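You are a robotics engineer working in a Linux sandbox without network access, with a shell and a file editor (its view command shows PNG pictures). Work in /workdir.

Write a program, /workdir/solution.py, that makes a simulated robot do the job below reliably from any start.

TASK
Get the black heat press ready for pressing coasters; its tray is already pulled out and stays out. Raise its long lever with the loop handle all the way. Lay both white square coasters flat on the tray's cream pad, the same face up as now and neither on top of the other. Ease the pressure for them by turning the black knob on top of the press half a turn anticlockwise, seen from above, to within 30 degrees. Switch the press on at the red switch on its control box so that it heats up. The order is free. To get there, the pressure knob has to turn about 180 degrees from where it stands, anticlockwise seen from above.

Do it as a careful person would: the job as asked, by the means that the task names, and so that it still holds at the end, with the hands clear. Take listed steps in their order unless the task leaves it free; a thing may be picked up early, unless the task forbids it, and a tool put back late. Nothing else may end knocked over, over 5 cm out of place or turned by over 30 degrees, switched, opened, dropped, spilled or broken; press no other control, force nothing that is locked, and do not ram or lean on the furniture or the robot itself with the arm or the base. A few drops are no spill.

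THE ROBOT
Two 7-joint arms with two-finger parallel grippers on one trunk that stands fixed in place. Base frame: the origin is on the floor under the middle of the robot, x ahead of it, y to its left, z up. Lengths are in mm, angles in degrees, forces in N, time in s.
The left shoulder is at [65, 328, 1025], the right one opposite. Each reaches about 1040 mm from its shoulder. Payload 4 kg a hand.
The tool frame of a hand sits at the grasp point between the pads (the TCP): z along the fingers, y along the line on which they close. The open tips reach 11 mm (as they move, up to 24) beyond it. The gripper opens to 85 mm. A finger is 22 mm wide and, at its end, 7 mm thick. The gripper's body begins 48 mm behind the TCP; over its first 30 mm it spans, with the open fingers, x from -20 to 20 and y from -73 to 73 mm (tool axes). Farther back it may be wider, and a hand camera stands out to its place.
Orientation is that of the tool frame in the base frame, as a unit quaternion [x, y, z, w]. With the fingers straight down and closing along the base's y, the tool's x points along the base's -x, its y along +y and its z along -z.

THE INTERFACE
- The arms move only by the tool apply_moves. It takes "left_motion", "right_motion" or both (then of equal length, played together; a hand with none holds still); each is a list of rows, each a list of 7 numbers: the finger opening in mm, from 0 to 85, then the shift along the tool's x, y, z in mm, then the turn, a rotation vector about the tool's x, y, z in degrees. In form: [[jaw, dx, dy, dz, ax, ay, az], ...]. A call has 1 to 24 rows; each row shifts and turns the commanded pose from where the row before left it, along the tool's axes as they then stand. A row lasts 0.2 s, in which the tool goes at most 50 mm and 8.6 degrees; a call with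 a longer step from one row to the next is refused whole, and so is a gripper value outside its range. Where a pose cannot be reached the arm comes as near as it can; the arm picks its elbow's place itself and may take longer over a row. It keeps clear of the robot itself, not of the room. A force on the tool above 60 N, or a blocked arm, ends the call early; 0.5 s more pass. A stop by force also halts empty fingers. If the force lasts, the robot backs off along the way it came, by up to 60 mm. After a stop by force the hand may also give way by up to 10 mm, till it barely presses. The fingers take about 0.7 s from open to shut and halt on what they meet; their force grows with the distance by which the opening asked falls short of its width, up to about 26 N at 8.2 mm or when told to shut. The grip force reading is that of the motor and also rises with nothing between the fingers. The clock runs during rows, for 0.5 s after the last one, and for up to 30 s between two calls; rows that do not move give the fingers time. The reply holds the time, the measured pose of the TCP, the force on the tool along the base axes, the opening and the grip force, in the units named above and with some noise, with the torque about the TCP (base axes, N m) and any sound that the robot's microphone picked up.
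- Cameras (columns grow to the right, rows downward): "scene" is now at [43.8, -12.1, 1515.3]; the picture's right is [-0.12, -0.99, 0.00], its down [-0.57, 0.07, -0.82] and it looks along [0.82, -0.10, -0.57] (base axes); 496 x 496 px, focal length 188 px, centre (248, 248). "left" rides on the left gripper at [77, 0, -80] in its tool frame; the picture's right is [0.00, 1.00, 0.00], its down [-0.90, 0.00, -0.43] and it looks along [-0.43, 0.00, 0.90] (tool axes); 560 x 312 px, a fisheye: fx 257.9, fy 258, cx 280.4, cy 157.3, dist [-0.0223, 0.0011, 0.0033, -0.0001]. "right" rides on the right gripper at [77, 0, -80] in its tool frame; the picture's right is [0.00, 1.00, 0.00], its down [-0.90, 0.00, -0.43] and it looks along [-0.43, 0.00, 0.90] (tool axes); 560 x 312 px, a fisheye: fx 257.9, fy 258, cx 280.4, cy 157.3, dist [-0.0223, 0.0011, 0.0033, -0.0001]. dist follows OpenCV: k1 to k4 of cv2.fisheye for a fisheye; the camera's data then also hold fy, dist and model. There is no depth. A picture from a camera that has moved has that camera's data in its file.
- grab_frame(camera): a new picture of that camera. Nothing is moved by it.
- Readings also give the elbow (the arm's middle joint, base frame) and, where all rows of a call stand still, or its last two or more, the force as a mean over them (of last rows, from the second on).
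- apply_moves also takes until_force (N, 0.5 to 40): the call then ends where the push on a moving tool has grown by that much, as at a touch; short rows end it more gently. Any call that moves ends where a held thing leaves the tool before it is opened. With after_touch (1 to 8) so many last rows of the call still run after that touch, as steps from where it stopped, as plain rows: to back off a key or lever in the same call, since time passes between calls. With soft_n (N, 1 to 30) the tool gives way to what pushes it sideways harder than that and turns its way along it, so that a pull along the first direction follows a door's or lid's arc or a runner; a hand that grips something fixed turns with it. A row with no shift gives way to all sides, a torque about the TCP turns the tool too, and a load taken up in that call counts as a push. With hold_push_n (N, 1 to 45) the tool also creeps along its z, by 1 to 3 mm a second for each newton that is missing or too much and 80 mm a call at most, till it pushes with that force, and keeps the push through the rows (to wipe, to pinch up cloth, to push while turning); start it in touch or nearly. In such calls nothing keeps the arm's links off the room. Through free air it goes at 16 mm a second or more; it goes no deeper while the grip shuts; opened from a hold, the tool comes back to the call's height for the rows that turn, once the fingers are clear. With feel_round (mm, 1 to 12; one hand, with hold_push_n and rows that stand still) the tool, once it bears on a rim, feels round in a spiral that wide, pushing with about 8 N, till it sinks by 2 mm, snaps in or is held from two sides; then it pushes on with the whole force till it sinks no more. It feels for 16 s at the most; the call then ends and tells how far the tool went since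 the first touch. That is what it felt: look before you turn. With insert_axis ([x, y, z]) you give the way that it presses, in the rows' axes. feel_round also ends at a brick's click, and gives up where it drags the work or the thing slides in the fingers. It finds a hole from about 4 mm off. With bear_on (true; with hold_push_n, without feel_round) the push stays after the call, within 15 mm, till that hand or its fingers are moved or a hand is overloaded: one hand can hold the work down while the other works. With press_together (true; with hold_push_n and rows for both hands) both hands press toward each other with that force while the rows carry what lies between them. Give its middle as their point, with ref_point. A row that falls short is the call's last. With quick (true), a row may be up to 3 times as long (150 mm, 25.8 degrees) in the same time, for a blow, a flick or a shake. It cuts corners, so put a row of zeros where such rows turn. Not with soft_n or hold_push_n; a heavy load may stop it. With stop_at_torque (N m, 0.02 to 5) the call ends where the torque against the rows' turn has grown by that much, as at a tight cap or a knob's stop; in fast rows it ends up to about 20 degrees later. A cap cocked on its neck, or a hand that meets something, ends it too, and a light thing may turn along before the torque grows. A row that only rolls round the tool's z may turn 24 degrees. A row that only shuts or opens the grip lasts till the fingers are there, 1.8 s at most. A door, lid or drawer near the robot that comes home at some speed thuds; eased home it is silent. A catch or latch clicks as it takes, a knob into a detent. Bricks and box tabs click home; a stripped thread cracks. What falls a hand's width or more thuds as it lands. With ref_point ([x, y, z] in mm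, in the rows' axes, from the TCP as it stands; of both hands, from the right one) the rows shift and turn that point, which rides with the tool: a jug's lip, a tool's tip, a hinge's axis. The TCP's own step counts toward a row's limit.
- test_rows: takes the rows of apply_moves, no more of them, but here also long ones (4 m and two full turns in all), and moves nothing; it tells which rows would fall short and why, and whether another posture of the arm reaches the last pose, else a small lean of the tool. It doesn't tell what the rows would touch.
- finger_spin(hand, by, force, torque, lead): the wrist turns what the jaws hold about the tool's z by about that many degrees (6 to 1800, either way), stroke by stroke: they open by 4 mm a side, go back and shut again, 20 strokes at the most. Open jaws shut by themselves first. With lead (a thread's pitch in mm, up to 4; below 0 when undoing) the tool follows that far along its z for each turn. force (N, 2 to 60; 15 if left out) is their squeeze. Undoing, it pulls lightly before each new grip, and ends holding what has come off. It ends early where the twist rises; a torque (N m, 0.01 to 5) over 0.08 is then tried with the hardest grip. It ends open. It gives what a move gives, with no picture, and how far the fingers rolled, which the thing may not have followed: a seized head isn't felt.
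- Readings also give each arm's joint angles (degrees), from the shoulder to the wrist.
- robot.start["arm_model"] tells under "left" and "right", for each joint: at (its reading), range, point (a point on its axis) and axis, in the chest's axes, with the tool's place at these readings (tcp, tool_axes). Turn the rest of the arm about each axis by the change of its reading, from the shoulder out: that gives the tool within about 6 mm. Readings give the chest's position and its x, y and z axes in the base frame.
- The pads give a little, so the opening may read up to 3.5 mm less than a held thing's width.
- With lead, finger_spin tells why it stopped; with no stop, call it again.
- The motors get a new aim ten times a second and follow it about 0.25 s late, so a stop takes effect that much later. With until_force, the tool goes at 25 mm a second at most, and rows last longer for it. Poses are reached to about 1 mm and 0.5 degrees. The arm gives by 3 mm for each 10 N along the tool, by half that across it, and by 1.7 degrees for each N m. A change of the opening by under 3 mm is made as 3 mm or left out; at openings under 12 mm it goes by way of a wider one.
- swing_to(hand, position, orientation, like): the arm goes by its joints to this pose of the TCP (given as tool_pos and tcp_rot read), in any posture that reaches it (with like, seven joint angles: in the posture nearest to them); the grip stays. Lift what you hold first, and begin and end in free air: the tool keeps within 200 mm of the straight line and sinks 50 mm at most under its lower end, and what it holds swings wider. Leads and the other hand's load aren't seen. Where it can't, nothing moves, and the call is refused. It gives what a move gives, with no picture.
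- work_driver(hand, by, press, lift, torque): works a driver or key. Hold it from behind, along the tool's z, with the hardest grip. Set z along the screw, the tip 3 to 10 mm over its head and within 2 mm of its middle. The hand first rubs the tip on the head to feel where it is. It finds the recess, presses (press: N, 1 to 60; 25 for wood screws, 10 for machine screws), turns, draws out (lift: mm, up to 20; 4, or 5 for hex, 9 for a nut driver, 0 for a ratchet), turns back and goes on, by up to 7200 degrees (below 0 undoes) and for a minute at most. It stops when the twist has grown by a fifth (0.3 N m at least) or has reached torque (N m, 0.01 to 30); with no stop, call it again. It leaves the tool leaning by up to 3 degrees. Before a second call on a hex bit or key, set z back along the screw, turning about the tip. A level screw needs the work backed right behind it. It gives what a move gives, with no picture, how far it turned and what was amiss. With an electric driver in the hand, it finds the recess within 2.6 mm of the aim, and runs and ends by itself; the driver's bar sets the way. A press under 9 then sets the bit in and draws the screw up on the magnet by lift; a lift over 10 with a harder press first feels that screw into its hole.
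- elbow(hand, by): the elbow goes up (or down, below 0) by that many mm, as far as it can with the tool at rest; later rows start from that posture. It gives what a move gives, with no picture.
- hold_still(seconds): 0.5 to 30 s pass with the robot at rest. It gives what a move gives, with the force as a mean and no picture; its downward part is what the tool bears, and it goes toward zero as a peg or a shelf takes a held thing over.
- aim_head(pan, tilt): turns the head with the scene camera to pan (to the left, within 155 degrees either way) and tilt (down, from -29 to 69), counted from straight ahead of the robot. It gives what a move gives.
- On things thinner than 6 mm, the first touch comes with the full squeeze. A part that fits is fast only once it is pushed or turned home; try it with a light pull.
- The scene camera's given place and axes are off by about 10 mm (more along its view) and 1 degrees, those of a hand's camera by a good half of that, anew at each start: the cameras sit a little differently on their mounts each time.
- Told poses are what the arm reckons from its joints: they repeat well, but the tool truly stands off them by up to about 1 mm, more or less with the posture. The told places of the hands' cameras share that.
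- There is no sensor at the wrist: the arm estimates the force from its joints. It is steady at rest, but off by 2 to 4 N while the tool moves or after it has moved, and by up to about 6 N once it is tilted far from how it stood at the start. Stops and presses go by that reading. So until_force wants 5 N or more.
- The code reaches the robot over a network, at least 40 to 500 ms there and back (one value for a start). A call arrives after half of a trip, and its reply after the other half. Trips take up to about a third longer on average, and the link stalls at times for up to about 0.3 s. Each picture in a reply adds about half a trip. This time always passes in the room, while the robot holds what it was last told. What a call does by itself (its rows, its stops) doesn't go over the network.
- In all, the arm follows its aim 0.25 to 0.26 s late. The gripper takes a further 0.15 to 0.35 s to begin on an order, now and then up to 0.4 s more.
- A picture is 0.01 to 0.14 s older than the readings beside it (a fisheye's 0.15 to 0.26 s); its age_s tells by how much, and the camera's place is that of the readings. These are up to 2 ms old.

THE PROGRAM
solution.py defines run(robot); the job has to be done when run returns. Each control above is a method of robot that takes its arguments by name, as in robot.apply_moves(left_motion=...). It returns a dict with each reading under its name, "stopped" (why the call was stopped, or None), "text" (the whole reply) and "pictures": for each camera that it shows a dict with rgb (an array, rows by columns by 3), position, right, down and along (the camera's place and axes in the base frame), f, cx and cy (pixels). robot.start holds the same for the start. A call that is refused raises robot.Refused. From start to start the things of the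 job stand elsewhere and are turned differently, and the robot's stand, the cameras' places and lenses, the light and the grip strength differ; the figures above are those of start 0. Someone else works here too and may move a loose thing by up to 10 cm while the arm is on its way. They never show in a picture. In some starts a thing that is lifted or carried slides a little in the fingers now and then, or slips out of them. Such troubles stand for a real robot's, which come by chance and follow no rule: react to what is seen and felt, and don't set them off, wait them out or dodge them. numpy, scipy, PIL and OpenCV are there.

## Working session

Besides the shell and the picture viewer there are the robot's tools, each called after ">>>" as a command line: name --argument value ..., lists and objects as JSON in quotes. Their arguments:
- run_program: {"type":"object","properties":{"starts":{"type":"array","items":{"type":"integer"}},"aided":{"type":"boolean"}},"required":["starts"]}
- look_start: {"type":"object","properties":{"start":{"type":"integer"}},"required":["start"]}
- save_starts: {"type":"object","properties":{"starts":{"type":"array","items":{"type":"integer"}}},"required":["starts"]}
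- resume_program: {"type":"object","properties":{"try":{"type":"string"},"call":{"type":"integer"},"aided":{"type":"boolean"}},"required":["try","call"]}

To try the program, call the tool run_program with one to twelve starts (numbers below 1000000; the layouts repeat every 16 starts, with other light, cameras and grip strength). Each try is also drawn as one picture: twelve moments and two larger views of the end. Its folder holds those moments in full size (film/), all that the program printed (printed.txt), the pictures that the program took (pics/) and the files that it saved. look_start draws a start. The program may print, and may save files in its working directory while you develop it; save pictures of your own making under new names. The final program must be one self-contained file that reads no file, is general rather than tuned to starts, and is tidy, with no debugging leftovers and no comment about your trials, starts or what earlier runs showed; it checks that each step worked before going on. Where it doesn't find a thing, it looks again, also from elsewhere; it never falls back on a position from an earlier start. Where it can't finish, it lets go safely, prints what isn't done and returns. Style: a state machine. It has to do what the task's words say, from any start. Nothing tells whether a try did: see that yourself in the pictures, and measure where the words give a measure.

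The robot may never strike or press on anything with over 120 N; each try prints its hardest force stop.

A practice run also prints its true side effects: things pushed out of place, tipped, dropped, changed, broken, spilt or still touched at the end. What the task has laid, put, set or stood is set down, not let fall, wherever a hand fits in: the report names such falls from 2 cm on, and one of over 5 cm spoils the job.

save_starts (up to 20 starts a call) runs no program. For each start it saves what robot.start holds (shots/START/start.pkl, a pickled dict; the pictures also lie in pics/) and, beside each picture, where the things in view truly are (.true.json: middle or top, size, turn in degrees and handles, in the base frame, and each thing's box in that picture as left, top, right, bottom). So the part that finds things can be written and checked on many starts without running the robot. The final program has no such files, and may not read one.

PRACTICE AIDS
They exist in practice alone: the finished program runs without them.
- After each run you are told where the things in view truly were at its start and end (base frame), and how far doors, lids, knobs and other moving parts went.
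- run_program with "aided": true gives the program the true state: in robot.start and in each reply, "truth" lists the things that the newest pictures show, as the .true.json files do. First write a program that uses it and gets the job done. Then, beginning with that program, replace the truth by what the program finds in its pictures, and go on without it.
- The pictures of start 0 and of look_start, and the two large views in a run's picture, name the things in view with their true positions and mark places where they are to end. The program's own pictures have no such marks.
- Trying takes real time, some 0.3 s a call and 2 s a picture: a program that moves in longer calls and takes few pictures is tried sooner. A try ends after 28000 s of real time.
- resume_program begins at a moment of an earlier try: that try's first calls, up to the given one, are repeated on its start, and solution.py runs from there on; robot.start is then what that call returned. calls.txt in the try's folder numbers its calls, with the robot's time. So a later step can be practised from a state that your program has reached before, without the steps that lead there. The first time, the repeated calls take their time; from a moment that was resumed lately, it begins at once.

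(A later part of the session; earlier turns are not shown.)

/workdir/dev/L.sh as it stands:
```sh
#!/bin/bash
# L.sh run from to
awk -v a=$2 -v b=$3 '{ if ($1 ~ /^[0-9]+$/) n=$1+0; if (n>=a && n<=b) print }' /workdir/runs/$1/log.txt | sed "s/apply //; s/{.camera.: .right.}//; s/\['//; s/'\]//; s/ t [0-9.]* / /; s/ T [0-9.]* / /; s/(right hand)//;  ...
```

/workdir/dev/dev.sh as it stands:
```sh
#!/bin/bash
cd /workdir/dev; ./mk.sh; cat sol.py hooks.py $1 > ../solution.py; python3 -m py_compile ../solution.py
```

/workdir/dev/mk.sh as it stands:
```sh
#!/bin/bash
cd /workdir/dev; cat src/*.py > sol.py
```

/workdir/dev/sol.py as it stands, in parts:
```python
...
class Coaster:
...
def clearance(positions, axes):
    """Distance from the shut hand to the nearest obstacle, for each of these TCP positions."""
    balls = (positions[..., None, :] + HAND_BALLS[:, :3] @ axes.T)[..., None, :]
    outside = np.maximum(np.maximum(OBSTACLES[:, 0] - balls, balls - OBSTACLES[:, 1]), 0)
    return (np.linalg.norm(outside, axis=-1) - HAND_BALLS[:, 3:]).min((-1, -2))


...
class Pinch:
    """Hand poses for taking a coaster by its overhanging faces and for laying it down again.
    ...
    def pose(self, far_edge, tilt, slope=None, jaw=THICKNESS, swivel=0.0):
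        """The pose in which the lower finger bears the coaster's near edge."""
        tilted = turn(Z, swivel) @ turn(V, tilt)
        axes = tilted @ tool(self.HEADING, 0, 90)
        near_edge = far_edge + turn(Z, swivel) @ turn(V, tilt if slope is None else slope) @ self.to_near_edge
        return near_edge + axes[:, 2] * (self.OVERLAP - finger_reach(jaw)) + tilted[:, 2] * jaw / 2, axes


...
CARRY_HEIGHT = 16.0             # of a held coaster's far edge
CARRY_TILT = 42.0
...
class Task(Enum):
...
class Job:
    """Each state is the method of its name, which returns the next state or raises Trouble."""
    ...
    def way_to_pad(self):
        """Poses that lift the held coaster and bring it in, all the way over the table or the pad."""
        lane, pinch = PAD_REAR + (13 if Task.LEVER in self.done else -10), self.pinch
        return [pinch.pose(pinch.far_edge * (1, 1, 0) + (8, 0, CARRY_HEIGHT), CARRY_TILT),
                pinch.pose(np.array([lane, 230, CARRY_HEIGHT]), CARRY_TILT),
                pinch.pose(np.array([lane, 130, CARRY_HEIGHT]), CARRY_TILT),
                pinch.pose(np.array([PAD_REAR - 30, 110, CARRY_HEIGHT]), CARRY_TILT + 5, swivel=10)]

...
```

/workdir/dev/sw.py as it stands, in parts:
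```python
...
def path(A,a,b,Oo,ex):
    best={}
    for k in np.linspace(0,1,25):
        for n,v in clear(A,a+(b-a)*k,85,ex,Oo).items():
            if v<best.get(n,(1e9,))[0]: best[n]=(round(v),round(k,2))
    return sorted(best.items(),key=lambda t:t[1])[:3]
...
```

```bash
cd /workdir/dev; ./L.sh 023_start101 56 68 190; ./L.sh 023_start106 80 92 190; ./L.sh 023_start104 68 80 150; ./L.sh 023_start105 68 78 150;  ./L.sh 023_start100 105 120 150; ls ../runs/023_start101/film; sed -n 56,66p ../runs/023_start101/calls.txt
```

```text
56 pick_coaster:991 6 [129.4 306.2 -66.7] yp -21 17 F [ 0.4 -1.6 -3.5] g 44.9 q [66,79,-2,130,139,97,-101]
57 pick_coaster:992 1 [131.3 306.4 -62.7] yp -20 15 F [-0.6 -2.1 3.6] g 5.2 q [66,79,-2,130,138,98,-102]
58 pick_coaster:996 4 [132.7 307.9 -54.5] yp -22 19 F [ 0.2 -1.3 1.3] g 5.2 q [65,74,-3,132,138,92,-97]
59 [] 7 [161.1 305.9 79.3] yp -26 39 F [ 0.9 -1. 0.7] g 4.8 q [66,33,6,125,120,34,-51]
60 [] 1 [161. 305.6 79. ] yp -26 39 F [ 1. -1. 1.] g 12.0 q [66,33,6,125,120,34,-51] heard: thud
61 [] 1 [160.9 305.6 79. ] yp -26 39 F [ 1. -1.1 1. ] g 0.0 q [66,33,6,125,120,34,-51]
TROUBLE Task.COASTERS slip
62 withdraw:732 5 [126.6 322. 110.8] yp -26 39 F [ 0.5 0.2 -0.4] g 0.0 q [71,26,6,129,110,35,-44]
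63 withdraw:738 7 [127.4 322.4 220.5] yp -5 60 F [-0. 0.3 -2.6] g 0.0 q [26,13,-28,105,20,36,64]
64 check_pad:902 1 [127.4 322.4 220.2] yp -5 60 F [-0. 0.3 -2.6] g 85.2 q [26,13,-28,105,20,36,64]
65 check_pad:903 swing 0 [ 29.8 45.3 300.1] yp 1 80 F [-0.7 0.3 -1.1] g 85.2 q [-30,35,-75,72,32,87,97]
66 check_pad:904 PIC 
 cand [-77. 99.5] 0.0 1.64 True
 tint [0.01]
67 find_coaster:932 7 [129.7 199.2 219.8] yp -5 60 F [ 1.1 -0.2 -1.3] g 85.2 q [-18,26,-69,102,40,42,64]
68 find_coaster:934 5 [166.1 245.6 84.2] yp 20 90 F [-0.2 1.1 0. ] g 85.2 q [13,51,-53,75,40,73,63]
80 pick_coaster:992 1 [130.9 306.3 -62.7] yp -21 16 F [ 0.7 -1.1 5.6] g 5.5 q [66,79,-3,130,138,98,-102]
81 pick_coaster:996 5 [131.7 306.9 -53.5] yp -21 19 F [-0.5 -0.6 2.8] g 5.2 q [65,74,-3,132,139,92,-98]
82 [] 10 [127.9 247.6 83.7] yp -26 39 F [0.1 0.6 0.5] g 4.8 q [55,30,2,133,133,37,-57]
83 [] 1 [128.1 247.8 83.6] yp -26 39 F [-0.1 1. 1. ] g 11.8 q [55,30,2,133,133,37,-57] heard: thud
84 [] 1 [128.1 247.8 83.7] yp -26 39 F [-0. 1. 1.] g 0.0 q [55,30,2,133,133,37,-57]
TROUBLE Task.COASTERS slip
85 withdraw:732 5 [ 93.3 265.4 114.6] yp -26 39 F [-0.2 -0.5 1.7] g 0.0 q [61,22,2,137,124,36,-51]
86 withdraw:738 7 [ 93.7 264.7 220.6] yp -5 60 F [ 0.9 -0.2 0.2] g 0.0 q [21,7,-21,110,6,33,84]
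87 check_pad:902 1 [ 93.9 265. 219.6] yp -5 60 F [ 0.5 -0.5 -0.1] g 84.7 q [21,7,-21,110,6,33,84]
88 check_pad:903 swing 0 [ 29.5 43.9 299.7] yp 0 80 F [ 0.1 -0.7 0.7] g 84.7 q [-31,35,-76,72,32,87,97]
89 check_pad:904 PIC 
 cand [-78.5 99.5] 0.0 1.7 True
 tint [0.01]
90 find_coaster:932 7 [129.6 201.4 220.2] yp -5 60 F [ 0.7 0.1 -0.9] g 84.7 q [-18,26,-69,102,39,42,64]
91 find_coaster:934 5 [165.1 245. 84.3] yp -133 90 F [0.5 0.4 1. ] g 84.7 q [13,51,-53,75,40,73,63]
92 find_coaster:935 PIC 
 cand [218.5 174. ] 0.0 2.97 True
 touch [218.5 180. -87. ] 8.0 -25
68 pick_coaster:992 1 [131.4 306.8 -62.9] yp -21 16 F [-0.6 2.5 2.7] g 5.6 q [68,79,-2,130,137,96,-102]
69 pick_coaster:996 5 [132.7 306.4 -53.7] yp -21 20 F [ 0.3 2.5 -1.4] g 4.7 q [66,73,-2,132,139,91,-99]
70 [] 13 [126.8 187.4 84.6] yp -26 39 F [-1. 1.5 -1.3] g 4.7 q [44,29,2,134,149,35,-63]
71 [] 1 [126.8 187.5 84.4] yp -26 39 F [-1. 1.5 -1.1] g 12.1 q [44,29,2,134,149,35,-63]
72 [] 1 [126.8 187.5 84.3] yp -26 39 F [-0.9 1.5 -1. ] g 5.3 q [44,29,2,134,149,35,-63]
TROUBLE Task.COASTERS slip
73 lay_coaster:1009 6 [ 88.8 115.3 89.3] yp -18 43 F [ 0.2 2.2 -2.2] g 4.7 q [6,26,-18,135,174,26,-56]
74 set_down:1018 9 [ 10. -68.8 82.6] yp 9 39 F [ 0.8 2.7 -1.1] g 5.3 q [-60,56,-59,106,170,-22,13]
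75 set_down:1021 11 [ 9.3 -67.9 67. ] yp 9 39 F [-0.4 1.3 0.6] g 5.6 q [-56,54,-51,106,150,-23,32]
76 set_down:1024 1 [ 9.2 -67.9 66.9] yp 9 39 F [ 0. 3.6 -0.9] g 20.1 q [-56,54,-51,106,150,-23,32]
77 set_down:1025 4 [ 4.8 -72. 55.6] yp 9 39 F [-0.2 1.4 -1.1] g 20.1 q [-57,56,-51,107,151,-22,34]
78 set_down:1024 1 [ 4. -72.7 55.8] yp 9 39 F [-0.3 2.3 -1.3] g 30.1 q [-57,56,-50,107,151,-22,34]
79 set_down:1025 4 [ 0.6 -75.2 37.5] yp 9 39 F [-0.7 2. -1.1] g 30.1 q [-57,58,-50,107,151,-20,36]
80 set_down:1026 15 [-32.2 -98.3 38.3] yp 9 39 F [-0.3 2.1 -1.3] g 30.1 q [-60,57,-46,104,148,-27,40]
68 pick_coaster:992 1 [131.1 306.2 -62.6] yp -21 16 F [-2.8 -6.7 3.4] g 5.6 q [67,79,-1,130,138,97,-103]
69 pick_coaster:996 4 [133.3 306.8 -53.7] yp -21 19 F [ 3.2 -4.7 -1.1] g 5.2 q [66,74,-2,132,139,91,-98]
70 [] 15 [128.7 147.2 80.4] yp -26 40 F [ 1.7 -3. -3. ] g 4.8 q [36,30,2,133,160,34,-66]
71 [] 1 [128.7 147.3 80.4] yp -26 40 F [ 1.6 -3. -2.6] g 12.0 q [36,30,2,133,160,34,-66]
72 [] 1 [128.7 147.3 80.2] yp -26 40 F [ 1.7 -3. -2.5] g 4.8 q [36,30,2,133,160,34,-66]
TROUBLE Task.COASTERS slip
73 lay_coaster:1009 5 [ 90.5 115.9 87.9] yp -19 43 F [ 0.9 -3.5 -1.7] g 4.8 q [7,27,-17,134,174,26,-56]
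74 set_down:1018 10 [ 9.4 -68.6 80.8] yp 9 39 F [ 0.6 -3. -3.4] g 4.8 q [-60,57,-59,106,170,-21,13]
75 set_down:1021 11 [ 8.5 -69. 73.2] yp 9 39 F [ 0.7 -4.7 -1.7] g 4.8 q [-58,55,-54,106,157,-22,26] stopped in row 8 : the force on the tool changed b
76 set_down:1024 1 [ 9. -68.5 72.6] yp 9 39 F [ 1.2 -4.7 -1.4] g 20.0 q [-57,55,-54,106,157,-22,25]
77 set_down:1025 4 [ 3.5 -72.7 55.1] yp 9 39 F [ 1.8 -3.2 -2.4] g 20.0 q [-57,56,-51,106,153,-22,31]
78 set_down:1024 1 [ 3.5 -72.7 55. ] yp 9 39 F [ 1.8 -3.2 -2.4] g 30.0 q [-57,56,-51,106,153,-22,31]
105 pick_coaster:996 5 [131.9 278.3 -52.7] yp -21 19 F [1.2 1.2 1.8] g 5.2 q [57,75,-6,134,145,98,-95]
106 [] 23 [28.9 6. 84.3] yp -2 39 F [0.6 1.7 0.5] g 4.8 q [-56,51,-62,125,176,6,-8]
107 [] 1 [28.6 6.3 84. ] yp -2 39 F [0.3 1.4 0.7] g 12.0 q [-56,51,-62,125,176,6,-8]
108 [] 1 [28.6 6. 83.9] yp -1 39 F [0.5 1.1 1.2] g 5.2 q [-56,51,-62,125,176,5,-7]
TROUBLE Task.COASTERS slip
109 lay_coaster:1009 1 [28.6 6.1 83.9] yp -1 39 F [0.5 1.1 1. ] g 5.2 q [-56,51,-62,125,176,5,-7]
110 set_down:1018 4 [ 9.5 65.9 83. ] yp 9 39 F [ 0.3 -0.8 -0.2] g 4.8 q [-59,53,-66,129,176,1,0]
111 set_down:1021 12 [ 9.3 64.4 71.2] yp 9 39 F [0.5 0.6 1.6] g 5.5 q [-59,56,-66,129,158,3,20] stopped in row 12 : the force on the tool changed by a
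112 set_down:1024 1 [ 9.7 64.8 70.8] yp 9 39 F [-0.2 0.6 -0.1] g 20.0 q [-59,55,-65,130,158,3,20]
113 set_down:1025 4 [ 3.6 61.5 55.8] yp 9 39 F [0.5 0.6 1.1] g 20.0 q [-59,58,-64,130,159,4,22]
114 set_down:1024 1 [ 3.6 61.5 55.9] yp 9 39 F [0.4 0.7 1.1] g 30.0 q [-59,58,-64,130,159,4,22]
115 set_down:1025 4 [-1. 58.1 37.6] yp 9 39 F [1.4 1.3 2. ] g 30.0 q [-60,62,-64,130,147,6,38]
116 set_down:1026 15 [-34.4 35.5 38.1] yp 9 39 F [ 1.7 0.7 -0.7] g 30.0 q [-66,60,-61,128,148,-2,40]
117 lay_coaster:1012 7 [ 20.8 49.9 190.4] yp 9 39 F [0.3 0.8 0.8] g 30.0 q [-62,32,-65,119,140,-23,23]
118 check_pad:902 1 [ 20.5 49.9 190.2] yp 9 39 F [0.3 0.7 0.9] g 84.8 q [-62,32,-65,119,140,-23,23]
119 check_pad:903 swing 0 [ 30.4 45.4 300. ] yp -1 80 F [-0.1 -0.3 -0.6] g 84.8 q [-31,35,-77,73,34,87,96]
120 check_pad:904 PIC 
 cand [50.5 71. ] 31.5 3.22 True
 cand [ 46. -62.5] 36.0 3.05 True
 cand [-80. 98.] 0.0 1.72 True
 tint [0.17,0.15,0.0]
00_0s.png
01_20s.png
02_37s.png
03_56s.png
04_78s.png
05_98s.png
06_117s.png
07_139s.png
08_168s.png
09_201s.png
10_239s.png
11_275s.png
56 108.7 s apply_moves
57 110.5 s apply_moves
58 112.0 s apply_moves
59 114.0 s apply_moves
60 115.3 s apply_moves
61 116.6 s apply_moves
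62 118.3 s apply_moves
63 121.2 s apply_moves
64 123.1 s apply_moves
65 126.5 s swing_to
66 126.6 s grab_frame
```

View /workdir/runs/023_start101/film.png

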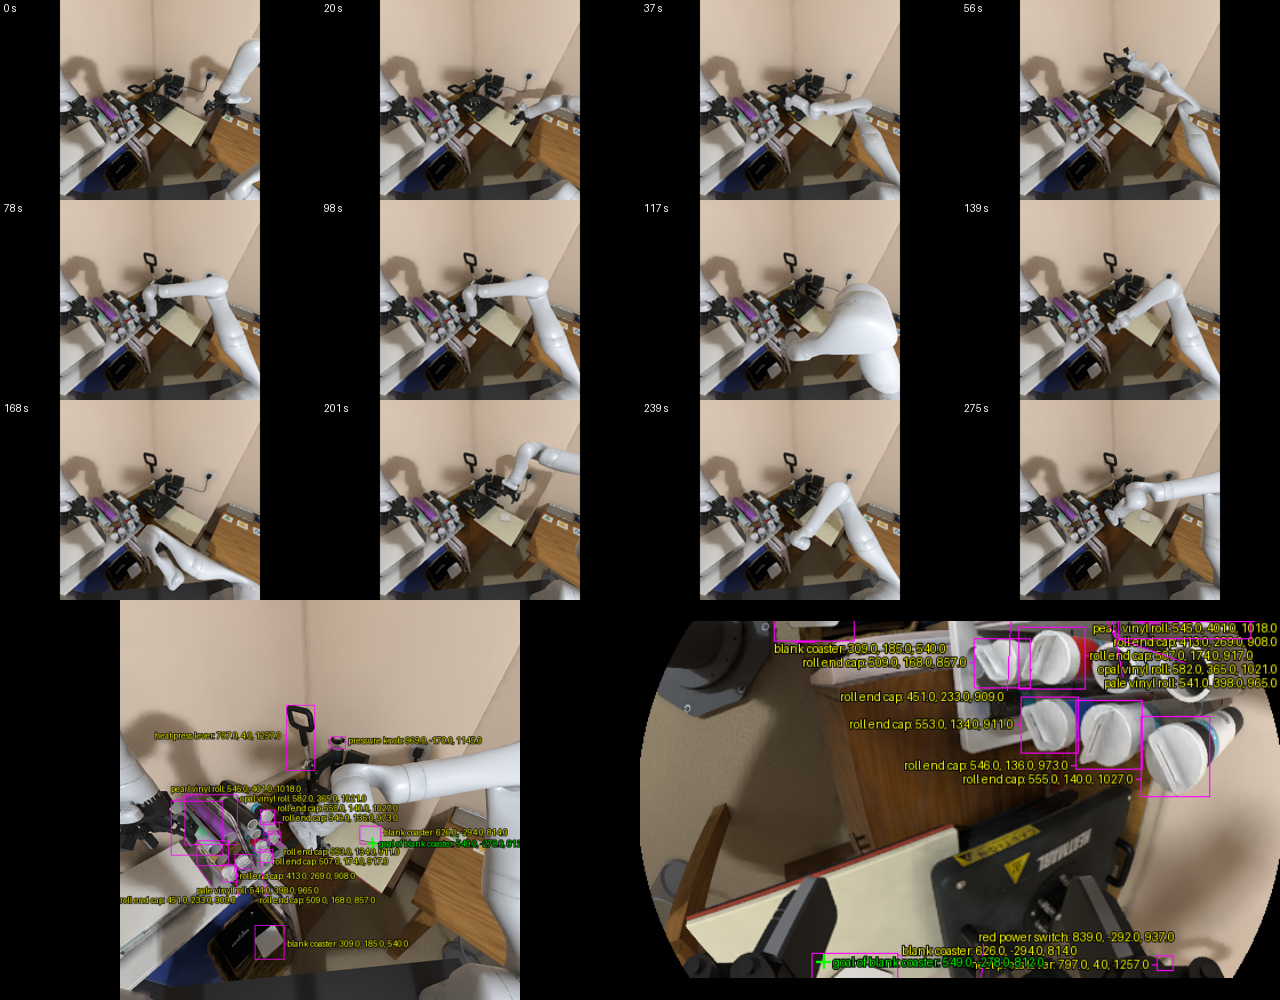

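```bash
cd /workdir/dev; python3 - <<'E'
p='src/80_job.py'; s=open(p).read()
s=s.replace("""        return [pinch.pose(pinch.far_edge * (1, 1, 0) + (8, 0, CARRY_HEIGHT), CARRY_TILT),
                pinch.pose(np.array([lane, 230, CARRY_HEIGHT]), CARRY_TILT),
""","""        return [pinch.pose(pinch.far_edge + (30, -15, 18), 24),
                pinch.pose(np.array([lane + 12, 228, CARRY_HEIGHT]), CARRY_TILT),
""")
open(p,'w').write(s)
E
./dev.sh; python3 - <<'E'
import sys; sys.path.insert(0,'/workdir/dev')
from sol import *
np.set_printoptions(precision=0,suppress=True)
class J: pass
for yaw in (0,20,45):
  for v in (255,300):
    j=J(); j.done={Task.LEVER}; c=Coaster(np.array([172,v,-87.]),yaw); j.pinch=p=Pinch(c,157)
    w=[p.pose(p.far_edge+6*Z,20)]+Job.way_to_pad(j)
    print(yaw,v,[ (a.round().tolist(), round(float(clearance(a,R))), [round(np.linalg.norm(a-310*R[:,2]-(-379,sv,213))) for sv in(306,256)]) for a,R in w])
E
```

```text
0 255 [([133.0, 272.0, -52.0], 34, [298, 314]), ([165.0, 257.0, -34.0], 39, [311, 324]), ([142.0, 245.0, 80.0], 90, [314, 325]), ([130.0, 147.0, 80.0], 43, [304, 299]), ([91.0, 116.0, 86.0], 73, [296, 279])]
0 300 [([133.0, 317.0, -52.0], 34, [312, 334]), ([165.0, 302.0, -34.0], 39, [323, 342]), ([142.0, 245.0, 80.0], 90, [314, 325]), ([130.0, 147.0, 80.0], 43, [304, 299]), ([91.0, 116.0, 86.0], 73, [296, 279])]
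20 255 [([133.0, 272.0, -48.0], 37, [297, 313]), ([166.0, 257.0, -29.0], 42, [311, 323]), ([134.0, 245.0, 87.0], 94, [308, 319]), ([122.0, 147.0, 87.0], 51, [298, 293]), ([84.0, 114.0, 94.0], 81, [293, 276])]
20 300 [([133.0, 317.0, -48.0], 37, [311, 333]), ([166.0, 302.0, -29.0], 42, [322, 341]), ([134.0, 245.0, 87.0], 94, [308, 319]), ([122.0, 147.0, 87.0], 51, [298, 293]), ([84.0, 114.0, 94.0], 81, [293, 276])]
45 255 [([134.0, 272.0, -46.0], 38, [296, 312]), ([167.0, 257.0, -27.0], 44, [310, 323]), ([131.0, 245.0, 91.0], 95, [305, 317]), ([119.0, 147.0, 91.0], 54, [295, 290]), ([81.0, 114.0, 97.0], 85, [291, 274])]
45 300 [([134.0, 317.0, -46.0], 38, [310, 332]), ([167.0, 302.0, -27.0], 44, [321, 341]), ([131.0, 245.0, 91.0], 95, [305, 317]), ([119.0, 147.0, 91.0], 54, [295, 290]), ([81.0, 114.0, 97.0], 85, [291, 274])]
```

>>> run_program --starts '[112,113,114,115,116,117,118,119,120,121,122,126]'

```text
start 112: the program ran to its end; ended at 345 s after 171 calls; force stops 0; side effects: none; picture: runs/024_start112/film.png
truly, at the start (base frame, mm): heat press lever middle [704.0, 98.0, 1115.0], turned to -0.0 degrees (shut 0.0, open 75.0); blank coaster middle [509.0, 78.0, 722.0], turned -45.0 degrees; heat press pad top [549.0, -278.0, 812.0], turned -45.0 degrees; blank coaster middle [624.0, 28.0, 722.0], turned -41.0 degrees; pressure knob middle [969.0, -170.0, 1145.0], turned to -0.0 degrees (shut -270.0, open 270.0); red power switch middle [839.0, -292.0, 937.0], turned to -0.0 degrees (shut 0.0, open 22.0); pearl vinyl roll middle [545.0, 401.0, 1018.0], turned -45.0 degrees; roll end cap middle [413.0, 269.0, 908.0], turned -45.0 degrees; opal vinyl roll middle [582.0, 365.0, 1021.0], turned -45.0 degrees; pale vinyl roll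 middle [541.0, 398.0, 965.0], turned -45.0 degrees; roll end cap middle [451.0, 233.0, 909.0], turned -45.0 degrees; bronze vinyl roll middle [577.0, 361.0, 965.0], turned -45.0 degrees; glitter gold vinyl roll middle [529.0, 385.0, 908.0], turned -45.0 degrees; satin black vinyl roll middle [634.0, 302.0, 1027.0], turned -45.0 degrees; roll end cap middle [555.0, 140.0, 1027.0], turned -45.0 degrees; glitter purple vinyl roll middle [567.0, 350.0, 909.0], turned -45.0 degrees
truly, at the end (base frame, mm): heat press lever middle [797.0, 4.0, 1259.0], turned to 74.9 degrees (shut 0.0, open 75.0); blank coaster middle [625.0, -296.0, 814.0], turned -12.0 degrees; heat press pad top [549.0, -278.0, 812.0], turned -45.0 degrees; blank coaster middle [530.0, -202.0, 814.0], turned -12.0 degrees; pressure knob middle [969.0, -170.0, 1145.0], turned to -180.6 degrees (shut -270.0, open 270.0); red power switch middle [839.0, -291.0, 938.0], turned to 22.0 degrees (shut 0.0, open 22.0); pearl vinyl roll middle [545.0, 401.0, 1018.0], turned -45.0 degrees; roll end cap middle [413.0, 269.0, 908.0], turned -45.0 degrees; opal vinyl roll middle [582.0, 365.0, 1021.0], turned -45.0 degrees; pale vinyl roll middle [541.0, 398.0, 965.0], turned -45.0 degrees; roll end cap middle [451.0, 233.0, 909.0], turned -45.0 degrees; bronze vinyl roll middle [577.0, 361.0, 965.0], turned -45.0 degrees; glitter gold vinyl roll middle [529.0, 385.0, 908.0], turned -45.0 degrees; satin black vinyl roll middle [634.0, 302.0, 1027.0], turned -45.0 degrees; roll end cap middle [555.0, 140.0, 1027.0], turned -45.0 degrees; glitter purple vinyl roll middle [567.0, 350.0, 909.0], turned -45.0 degrees
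truly, parts that move: heat press lever turns from 0 (shut) to 75 (open) degrees: -0 at the start, -0 to 75 on the way, 74.9 at the end; pressure knob turns from -270 (shut) to 270 (open) degrees: -0 at the start, -181 to 0.4 on the way, -180.6 at the end; red power switch turns from 0 (shut) to 22 (open) degrees: -0 at the start, -0 to 22 on the way, 22 at the end; heat press tray slides from 0 (shut) to 310 (open) mm: 310 at the start, 310 to 310 on the way, 310 at the end; heat press start key slides from 0 (shut) to 2 (open) mm: -0 at the start, -0 to -0 on the way, -0 at the end; heat press plus key slides from 0 (shut) to 2 (open) mm: -0 at the start, -0 to -0 on the way, -0 at the end; toggle link turns from -3 (shut) to 140 (open) degrees: -0 at the start, -0 to 132.8 on the way, 132.7 at the end; heat press swing arm turns from 0 (shut) to 46 (open) degrees: -0 at the start, -0 to -0 on the way, -0 at the end
moved? call 118 [268.  163.5]
The press is ready.

start 113: the program ran to its end; ended at 1212 s after 533 calls; force stops 0; side effects: none; picture: runs/024_start113/film.png
truly, at the start (base frame, mm): heat press lever middle [704.0, 98.0, 1115.0], turned to -0.0 degrees (shut 0.0, open 75.0); blank coaster middle [481.0, 65.0, 722.0], turned -48.0 degrees; heat press pad top [549.0, -279.0, 812.0], turned -45.0 degrees; blank coaster middle [606.0, 11.0, 722.0], turned 133.0 degrees; pressure knob middle [969.0, -170.0, 1145.0], turned to -0.0 degrees (shut -270.0, open 270.0); pearl vinyl roll middle [545.0, 401.0, 1018.0], turned -45.0 degrees; roll end cap middle [413.0, 269.0, 908.0], turned -45.0 degrees; opal vinyl roll middle [582.0, 365.0, 1021.0], turned -45.0 degrees; pale vinyl roll middle [541.0, 398.0, 965.0], turned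 -45.0 degrees; roll end cap middle [451.0, 233.0, 909.0], turned -45.0 degrees; bronze vinyl roll middle [577.0, 361.0, 965.0], turned -45.0 degrees; glitter gold vinyl roll middle [529.0, 385.0, 908.0], turned -45.0 degrees; satin black vinyl roll middle [634.0, 302.0, 1027.0], turned -45.0 degrees; roll end cap middle [555.0, 140.0, 1027.0], turned -45.0 degrees; glitter purple vinyl roll middle [567.0, 350.0, 909.0], turned -45.0 degrees; roll end cap middle [507.0, 174.0, 917.0], turned -45.0 degrees
truly, at the end (base frame, mm): heat press lever middle [797.0, 4.0, 1259.0], turned to 74.9 degrees (shut 0.0, open 75.0); blank coaster middle [625.0, -296.0, 814.0], turned -13.0 degrees; heat press pad top [549.0, -279.0, 812.0], turned -45.0 degrees; blank coaster middle [616.0, 18.0, 722.0], turned 132.0 degrees; pressure knob middle [969.0, -170.0, 1145.0], turned to -181.9 degrees (shut -270.0, open 270.0); pearl vinyl roll middle [545.0, 401.0, 1018.0], turned -45.0 degrees; roll end cap middle [413.0, 269.0, 908.0], turned -45.0 degrees; opal vinyl roll middle [582.0, 365.0, 1021.0], turned -45.0 degrees; pale vinyl roll middle [541.0, 398.0, 965.0], turned -45.0 degrees; roll end cap middle [451.0, 233.0, 909.0], turned -45.0 degrees; bronze vinyl roll middle [577.0, 361.0, 965.0], turned -45.0 degrees; toggle link middle [805.0, -4.0, 1082.0], turned to 132.7 degrees (shut -3.0, open 140.0); glitter gold vinyl roll middle [529.0, 385.0, 908.0], turned -45.0 degrees; satin black vinyl roll middle [634.0, 302.0, 1027.0], turned -45.0 degrees; roll end cap middle [555.0, 140.0, 1027.0], turned -45.0 degrees; glitter purple vinyl roll middle [567.0, 350.0, 909.0], turned -45.0 degrees
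truly, parts that move: heat press lever turns from 0 (shut) to 75 (open) degrees: -0 at the start, -0 to 75 on the way, 74.9 at the end; pressure knob turns from -270 (shut) to 270 (open) degrees: -0 at the start, -182.1 to 0.8 on the way, -181.9 at the end; red power switch turns from 0 (shut) to 22 (open) degrees: -0 at the start, -0 to 22 on the way, 22 at the end; heat press tray slides from 0 (shut) to 310 (open) mm: 310 at the start, 310 to 310 on the way, 310 at the end; heat press start key slides from 0 (shut) to 2 (open) mm: -0 at the start, -0 to -0 on the way, -0 at the end; heat press plus key slides from 0 (shut) to 2 (open) mm: -0 at the start, -0 to -0 on the way, -0 at the end; toggle link turns from -3 (shut) to 140 (open) degrees: -0 at the start, -0 to 132.8 on the way, 132.7 at the end; heat press swing arm turns from 0 (shut) to 46 (open) degrees: -0 at the start, -0 to -0 on the way, -0 at the end
moved? call 117 [244.  163.5]
moved? call 126 [245.5 163.5]
moved? call 136 [245.5 163.5]
moved? call 146 [245.5 165. ]
moved? call 155 [245.5 165. ]
moved? call 164 [245.5 165. ]
moved? call 173 [245.5 165. ]
moved? call 182 [245.5 163.5]
moved? call 191 [245.5 165. ]
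TROUBLE at call 195 COASTERS A coaster does not come to where it is wanted.
moved? call 208 [247. 165.]
moved? call 217 [247. 165.]
moved? call 226 [247. 165.]
moved? call 235 [247.  163.5]
moved? call 244 [247.  163.5]
moved? call 253 [247. 165.]
moved? call 262 [247.  163.5]
moved? call 271 [248.5 165. ]
moved? call 280 [248.5 163.5]
moved? call 289 [248.5 163.5]
moved? call 298 [250. 165.]
TROUBLE at call 302 COASTERS A coaster does not come to where it is wanted.
moved? call 315 [250.  163.5]
moved? call 324 [250.  163.5]
moved? call 333 [251.5 165. ]
moved? call 342 [251.5 165. ]
moved? call 351 [251.5 163.5]
moved? call 360 [251.5 165. ]
moved? call 369 [251.5 163.5]
moved? call 378 [251.5 163.5]
moved? call 388 [253.  163.5]
moved? call 397 [253.  163.5]
moved? call 406 [253.  163.5]
TROUBLE at call 410 COASTERS A coaster does not come to where it is wanted.
moved? call 423 [253.  163.5]
moved? call 432 [253.  163.5]
moved? call 441 [254.5 163.5]
moved? call 450 [254.5 163.5]
moved? call 459 [254.5 162. ]
moved? call 468 [254.5 163.5]
moved? call 477 [256.  163.5]
moved? call 486 [256.  163.5]
moved? call 495 [256.  163.5]
moved? call 504 [256.  163.5]
moved? call 513 [256. 162.]
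TROUBLE at call 517 COASTERS A coaster does not come to where it is wanted.
Not done: lay both coasters on the pad. A coaster does not come to where it is wanted.

start 114: the program ran to its end; ended at 340 s after 179 calls; force stops 0; side effects: none; picture: runs/024_start114/film.png
truly, at the start (base frame, mm): heat press lever middle [669.0, 134.0, 1115.0], turned to -0.0 degrees (shut 0.0, open 75.0); blank coaster middle [498.0, 150.0, 722.0], turned -44.0 degrees; heat press pad top [514.0, -243.0, 812.0], turned -45.0 degrees; blank coaster middle [544.0, 35.0, 722.0], turned -45.0 degrees; pressure knob middle [934.0, -135.0, 1145.0], turned to -0.0 degrees (shut -270.0, open 270.0); red power switch middle [803.0, -257.0, 937.0], turned to -0.0 degrees (shut 0.0, open 22.0); pearl vinyl roll middle [509.0, 436.0, 1018.0], turned -45.0 degrees; opal vinyl roll middle [547.0, 400.0, 1021.0], turned -45.0 degrees; roll end cap middle [378.0, 304.0, 908.0], turned -45.0 degrees; pale vinyl roll middle [505.0, 433.0, 965.0], turned -45.0 degrees; roll end cap middle [416.0, 269.0, 909.0], turned -45.0 degrees; roll end cap middle [520.0, 176.0, 1027.0], turned -45.0 degrees; bronze vinyl roll middle [542.0, 396.0, 965.0], turned -45.0 degrees; satin black vinyl roll middle [598.0, 337.0, 1027.0], turned -45.0 degrees; roll end cap middle [511.0, 171.0, 973.0], turned -45.0 degrees; roll end cap middle [471.0, 209.0, 917.0], turned -45.0 degrees
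truly, at the end (base frame, mm): heat press lever middle [762.0, 40.0, 1259.0], turned to 74.9 degrees (shut 0.0, open 75.0); blank coaster middle [591.0, -256.0, 814.0], turned -15.0 degrees; heat press pad top [514.0, -243.0, 812.0], turned -45.0 degrees; blank coaster middle [497.0, -163.0, 814.0], turned -16.0 degrees; pressure knob middle [934.0, -135.0, 1145.0], turned to -178.3 degrees (shut -270.0, open 270.0); red power switch middle [804.0, -256.0, 938.0], turned to 22.0 degrees (shut 0.0, open 22.0); pearl vinyl roll middle [509.0, 436.0, 1018.0], turned -45.0 degrees; opal vinyl roll middle [547.0, 400.0, 1021.0], turned -45.0 degrees; roll end cap middle [378.0, 304.0, 908.0], turned -45.0 degrees; pale vinyl roll middle [505.0, 433.0, 965.0], turned -45.0 degrees; roll end cap middle [416.0, 269.0, 909.0], turned -45.0 degrees; roll end cap middle [520.0, 176.0, 1027.0], turned -45.0 degrees; bronze vinyl roll middle [542.0, 396.0, 965.0], turned -45.0 degrees; satin black vinyl roll middle [598.0, 337.0, 1027.0], turned -45.0 degrees; roll end cap middle [511.0, 171.0, 973.0], turned -45.0 degrees; roll end cap middle [471.0, 209.0, 917.0], turned -45.0 degrees
truly, parts that move: heat press lever turns from 0 (shut) to 75 (open) degrees: -0 at the start, -0 to 75 on the way, 74.9 at the end; pressure knob turns from -270 (shut) to 270 (open) degrees: -0 at the start, -178.7 to 0.3 on the way, -178.3 at the end; red power switch turns from 0 (shut) to 22 (open) degrees: -0 at the start, -0 to 22 on the way, 22 at the end; heat press tray slides from 0 (shut) to 310 (open) mm: 310 at the start, 310 to 310 on the way, 310 at the end; heat press start key slides from 0 (shut) to 2 (open) mm: -0 at the start, -0 to -0 on the way, -0 at the end; toggle link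 turns from -3 (shut) to 140 (open) degrees: -0 at the start, -0 to 132.8 on the way, 132.7 at the end; heat press swing arm turns from 0 (shut) to 46 (open) degrees: -0 at the start, -0 to -0 on the way, -0 at the end; lifting collar slides from -4 (shut) to 4 (open) mm: 0 at the start, -2 to 0 on the way, -2 at the end
moved? call 80 [265. 288.]
The press is ready.

start 115: the program ran to its end; ended at 295 s after 160 calls; force stops 0; side effects: none; picture: runs/024_start115/film.png
truly, at the start (base frame, mm): heat press lever middle [704.0, 98.0, 1115.0], turned to -0.0 degrees (shut 0.0, open 75.0); blank coaster middle [506.0, 93.0, 722.0], turned 143.0 degrees; heat press pad top [549.0, -278.0, 812.0], turned -45.0 degrees; blank coaster middle [580.0, 0.0, 722.0], turned -45.0 degrees; pressure knob middle [969.0, -170.0, 1145.0], turned to -0.0 degrees (shut -270.0, open 270.0); red power switch middle [839.0, -292.0, 937.0], turned to -0.0 degrees (shut 0.0, open 22.0); pearl vinyl roll middle [545.0, 401.0, 1018.0], turned -45.0 degrees; roll end cap middle [413.0, 269.0, 908.0], turned -45.0 degrees; opal vinyl roll middle [582.0, 365.0, 1021.0], turned -45.0 degrees; pale vinyl roll middle [541.0, 398.0, 965.0], turned -45.0 degrees; roll end cap middle [451.0, 233.0, 909.0], turned -45.0 degrees; bronze vinyl roll middle [577.0, 361.0, 965.0], turned -45.0 degrees; glitter gold vinyl roll middle [529.0, 385.0, 908.0], turned -45.0 degrees; satin black vinyl roll middle [634.0, 302.0, 1027.0], turned -45.0 degrees; roll end cap middle [555.0, 140.0, 1027.0], turned -45.0 degrees; glitter purple vinyl roll middle [567.0, 350.0, 909.0], turned -45.0 degrees
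truly, at the end (base frame, mm): heat press lever middle [797.0, 4.0, 1259.0], turned to 74.9 degrees (shut 0.0, open 75.0); blank coaster middle [623.0, -292.0, 814.0], turned 170.0 degrees; heat press pad top [549.0, -278.0, 812.0], turned -45.0 degrees; blank coaster middle [530.0, -202.0, 814.0], turned -13.0 degrees; pressure knob middle [969.0, -170.0, 1145.0], turned to -177.8 degrees (shut -270.0, open 270.0); red power switch middle [839.0, -291.0, 938.0], turned to 22.0 degrees (shut 0.0, open 22.0); pearl vinyl roll middle [545.0, 401.0, 1018.0], turned -45.0 degrees; roll end cap middle [413.0, 269.0, 908.0], turned -45.0 degrees; opal vinyl roll middle [582.0, 365.0, 1021.0], turned -45.0 degrees; pale vinyl roll middle [541.0, 398.0, 965.0], turned -45.0 degrees; roll end cap middle [451.0, 233.0, 909.0], turned -45.0 degrees; bronze vinyl roll middle [577.0, 361.0, 965.0], turned -45.0 degrees; glitter gold vinyl roll middle [529.0, 385.0, 908.0], turned -45.0 degrees; satin black vinyl roll middle [634.0, 302.0, 1027.0], turned -45.0 degrees; roll end cap middle [555.0, 140.0, 1027.0], turned -45.0 degrees; glitter purple vinyl roll middle [567.0, 350.0, 909.0], turned -45.0 degrees
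truly, parts that move: heat press lever turns from 0 (shut) to 75 (open) degrees: -0 at the start, -0 to 75 on the way, 74.9 at the end; pressure knob turns from -270 (shut) to 270 (open) degrees: -0 at the start, -178.2 to 0.6 on the way, -177.8 at the end; red power switch turns from 0 (shut) to 22 (open) degrees: -0 at the start, -0 to 22 on the way, 22 at the end; heat press tray slides from 0 (shut) to 310 (open) mm: 310 at the start, 310 to 310 on the way, 310 at the end; heat press start key slides from 0 (shut) to 2 (open) mm: -0 at the start, -0 to -0 on the way, -0 at the end; heat press plus key slides from 0 (shut) to 2 (open) mm: -0 at the start, -0 to -0 on the way, -0 at the end; toggle link turns from -3 (shut) to 140 (open) degrees: -0 at the start, -0 to 132.8 on the way, 132.7 at the end; heat press swing arm turns from 0 (shut) to 46 (open) degrees: -0 at the start, -0 to -0 on the way, -0 at the end
The press is ready.

start 116: the program ran to its end; ended at 352 s after 173 calls; force stops 0; side effects: none; picture: runs/024_start116/film.png
truly, at the start (base frame, mm): heat press lever middle [704.0, 98.0, 1115.0], turned to -0.0 degrees (shut 0.0, open 75.0); blank coaster middle [537.0, 112.0, 722.0], turned -134.0 degrees; heat press pad top [549.0, -278.0, 812.0], turned -45.0 degrees; blank coaster middle [580.0, 0.0, 722.0], turned -45.0 degrees; pressure knob middle [969.0, -170.0, 1145.0], turned to -0.0 degrees (shut -270.0, open 270.0); red power switch middle [839.0, -292.0, 937.0], turned to -0.0 degrees (shut 0.0, open 22.0); pearl vinyl roll middle [545.0, 401.0, 1018.0], turned -45.0 degrees; roll end cap middle [413.0, 269.0, 908.0], turned -45.0 degrees; opal vinyl roll middle [582.0, 365.0, 1021.0], turned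 -45.0 degrees; pale vinyl roll middle [541.0, 398.0, 965.0], turned -45.0 degrees; roll end cap middle [451.0, 233.0, 909.0], turned -45.0 degrees; bronze vinyl roll middle [577.0, 361.0, 965.0], turned -45.0 degrees; glitter gold vinyl roll middle [529.0, 385.0, 908.0], turned -45.0 degrees; satin black vinyl roll middle [634.0, 302.0, 1027.0], turned -45.0 degrees; roll end cap middle [555.0, 140.0, 1027.0], turned -45.0 degrees; glitter purple vinyl roll middle [567.0, 350.0, 909.0], turned -45.0 degrees
truly, at the end (base frame, mm): heat press lever middle [797.0, 4.0, 1259.0], turned to 74.9 degrees (shut 0.0, open 75.0); blank coaster middle [623.0, -289.0, 814.0], turned -98.0 degrees; heat press pad top [549.0, -278.0, 812.0], turned -45.0 degrees; blank coaster middle [532.0, -198.0, 814.0], turned -16.0 degrees; pressure knob middle [969.0, -170.0, 1145.0], turned to -178.9 degrees (shut -270.0, open 270.0); red power switch middle [839.0, -291.0, 938.0], turned to 22.0 degrees (shut 0.0, open 22.0); pearl vinyl roll middle [545.0, 401.0, 1018.0], turned -45.0 degrees; roll end cap middle [413.0, 269.0, 908.0], turned -45.0 degrees; opal vinyl roll middle [582.0, 365.0, 1021.0], turned -45.0 degrees; pale vinyl roll middle [541.0, 398.0, 965.0], turned -45.0 degrees; roll end cap middle [451.0, 233.0, 909.0], turned -45.0 degrees; bronze vinyl roll middle [577.0, 361.0, 965.0], turned -45.0 degrees; glitter gold vinyl roll middle [529.0, 385.0, 908.0], turned -45.0 degrees; satin black vinyl roll middle [634.0, 302.0, 1027.0], turned -45.0 degrees; roll end cap middle [555.0, 140.0, 1027.0], turned -45.0 degrees; glitter purple vinyl roll middle [567.0, 350.0, 909.0], turned -45.0 degrees
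truly, parts that move: heat press lever turns from 0 (shut) to 75 (open) degrees: -0 at the start, -0 to 75 on the way, 74.9 at the end; pressure knob turns from -270 (shut) to 270 (open) degrees: -0 at the start, -179.2 to 0.4 on the way, -178.9 at the end; red power switch turns from 0 (shut) to 22 (open) degrees: -0 at the start, -0 to 22 on the way, 22 at the end; heat press tray slides from 0 (shut) to 310 (open) mm: 310 at the start, 310 to 310 on the way, 310 at the end; heat press start key slides from 0 (shut) to 2 (open) mm: -0 at the start, -0 to -0 on the way, -0 at the end; heat press plus key slides from 0 (shut) to 2 (open) mm: -0 at the start, -0 to -0 on the way, -0 at the end; toggle link turns from -3 (shut) to 140 (open) degrees: -0 at the start, -0 to 132.8 on the way, 132.7 at the end; heat press swing arm turns from 0 (shut) to 46 (open) degrees: -0 at the start, -0 to -0 on the way, -0 at the end
The press is ready.

start 117: the program ran to its end; ended at 312 s after 165 calls; force stops 0; side effects: none; picture: runs/024_start117/film.png
truly, at the start (base frame, mm): heat press lever middle [704.0, 98.0, 1115.0], turned to -0.0 degrees (shut 0.0, open 75.0); blank coaster middle [484.0, 75.0, 722.0], turned 50.0 degrees; heat press pad top [549.0, -278.0, 812.0], turned -45.0 degrees; blank coaster middle [580.0, 0.0, 722.0], turned -45.0 degrees; pressure knob middle [969.0, -170.0, 1145.0], turned to -0.0 degrees (shut -270.0, open 270.0); red power switch middle [839.0, -292.0, 937.0], turned to -0.0 degrees (shut 0.0, open 22.0); pearl vinyl roll middle [545.0, 401.0, 1018.0], turned -45.0 degrees; roll end cap middle [413.0, 269.0, 908.0], turned -45.0 degrees; opal vinyl roll middle [582.0, 365.0, 1021.0], turned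 -45.0 degrees; pale vinyl roll middle [541.0, 398.0, 965.0], turned -45.0 degrees; roll end cap middle [451.0, 233.0, 909.0], turned -45.0 degrees; bronze vinyl roll middle [577.0, 361.0, 965.0], turned -45.0 degrees; glitter gold vinyl roll middle [529.0, 385.0, 908.0], turned -45.0 degrees; satin black vinyl roll middle [634.0, 302.0, 1027.0], turned -45.0 degrees; roll end cap middle [555.0, 140.0, 1027.0], turned -45.0 degrees; glitter purple vinyl roll middle [567.0, 350.0, 909.0], turned -45.0 degrees
truly, at the end (base frame, mm): heat press lever middle [797.0, 4.0, 1259.0], turned to 74.9 degrees (shut 0.0, open 75.0); blank coaster middle [627.0, -291.0, 814.0], turned 79.0 degrees; heat press pad top [549.0, -278.0, 812.0], turned -45.0 degrees; blank coaster middle [533.0, -202.0, 814.0], turned -14.0 degrees; pressure knob middle [969.0, -170.0, 1145.0], turned to -180.5 degrees (shut -270.0, open 270.0); red power switch middle [839.0, -291.0, 938.0], turned to 22.0 degrees (shut 0.0, open 22.0); pearl vinyl roll middle [545.0, 401.0, 1018.0], turned -45.0 degrees; roll end cap middle [413.0, 269.0, 908.0], turned -45.0 degrees; opal vinyl roll middle [582.0, 365.0, 1021.0], turned -45.0 degrees; pale vinyl roll middle [541.0, 398.0, 965.0], turned -45.0 degrees; roll end cap middle [451.0, 233.0, 909.0], turned -45.0 degrees; bronze vinyl roll middle [577.0, 361.0, 965.0], turned -45.0 degrees; glitter gold vinyl roll middle [529.0, 385.0, 908.0], turned -45.0 degrees; satin black vinyl roll middle [634.0, 302.0, 1027.0], turned -45.0 degrees; roll end cap middle [555.0, 140.0, 1027.0], turned -45.0 degrees; glitter purple vinyl roll middle [567.0, 350.0, 909.0], turned -45.0 degrees
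truly, parts that move: heat press lever turns from 0 (shut) to 75 (open) degrees: -0 at the start, -0 to 75 on the way, 74.9 at the end; pressure knob turns from -270 (shut) to 270 (open) degrees: -0 at the start, -180.9 to 0.9 on the way, -180.5 at the end; red power switch turns from 0 (shut) to 22 (open) degrees: -0 at the start, -0 to 22 on the way, 22 at the end; heat press tray slides from 0 (shut) to 310 (open) mm: 310 at the start, 310 to 310 on the way, 310 at the end; heat press start key slides from 0 (shut) to 2 (open) mm: -0 at the start, -0 to -0 on the way, -0 at the end; heat press plus key slides from 0 (shut) to 2 (open) mm: -0 at the start, -0 to -0 on the way, -0 at the end; toggle link turns from -3 (shut) to 140 (open) degrees: -0 at the start, -0 to 132.8 on the way, 132.7 at the end; heat press swing arm turns from 0 (shut) to 46 (open) degrees: -0 at the start, -0 to -0 on the way, -0 at the end
The press is ready.

start 118: the program ran to its end; ended at 348 s after 174 calls; force stops 0; side effects: none; picture: runs/024_start118/film.png
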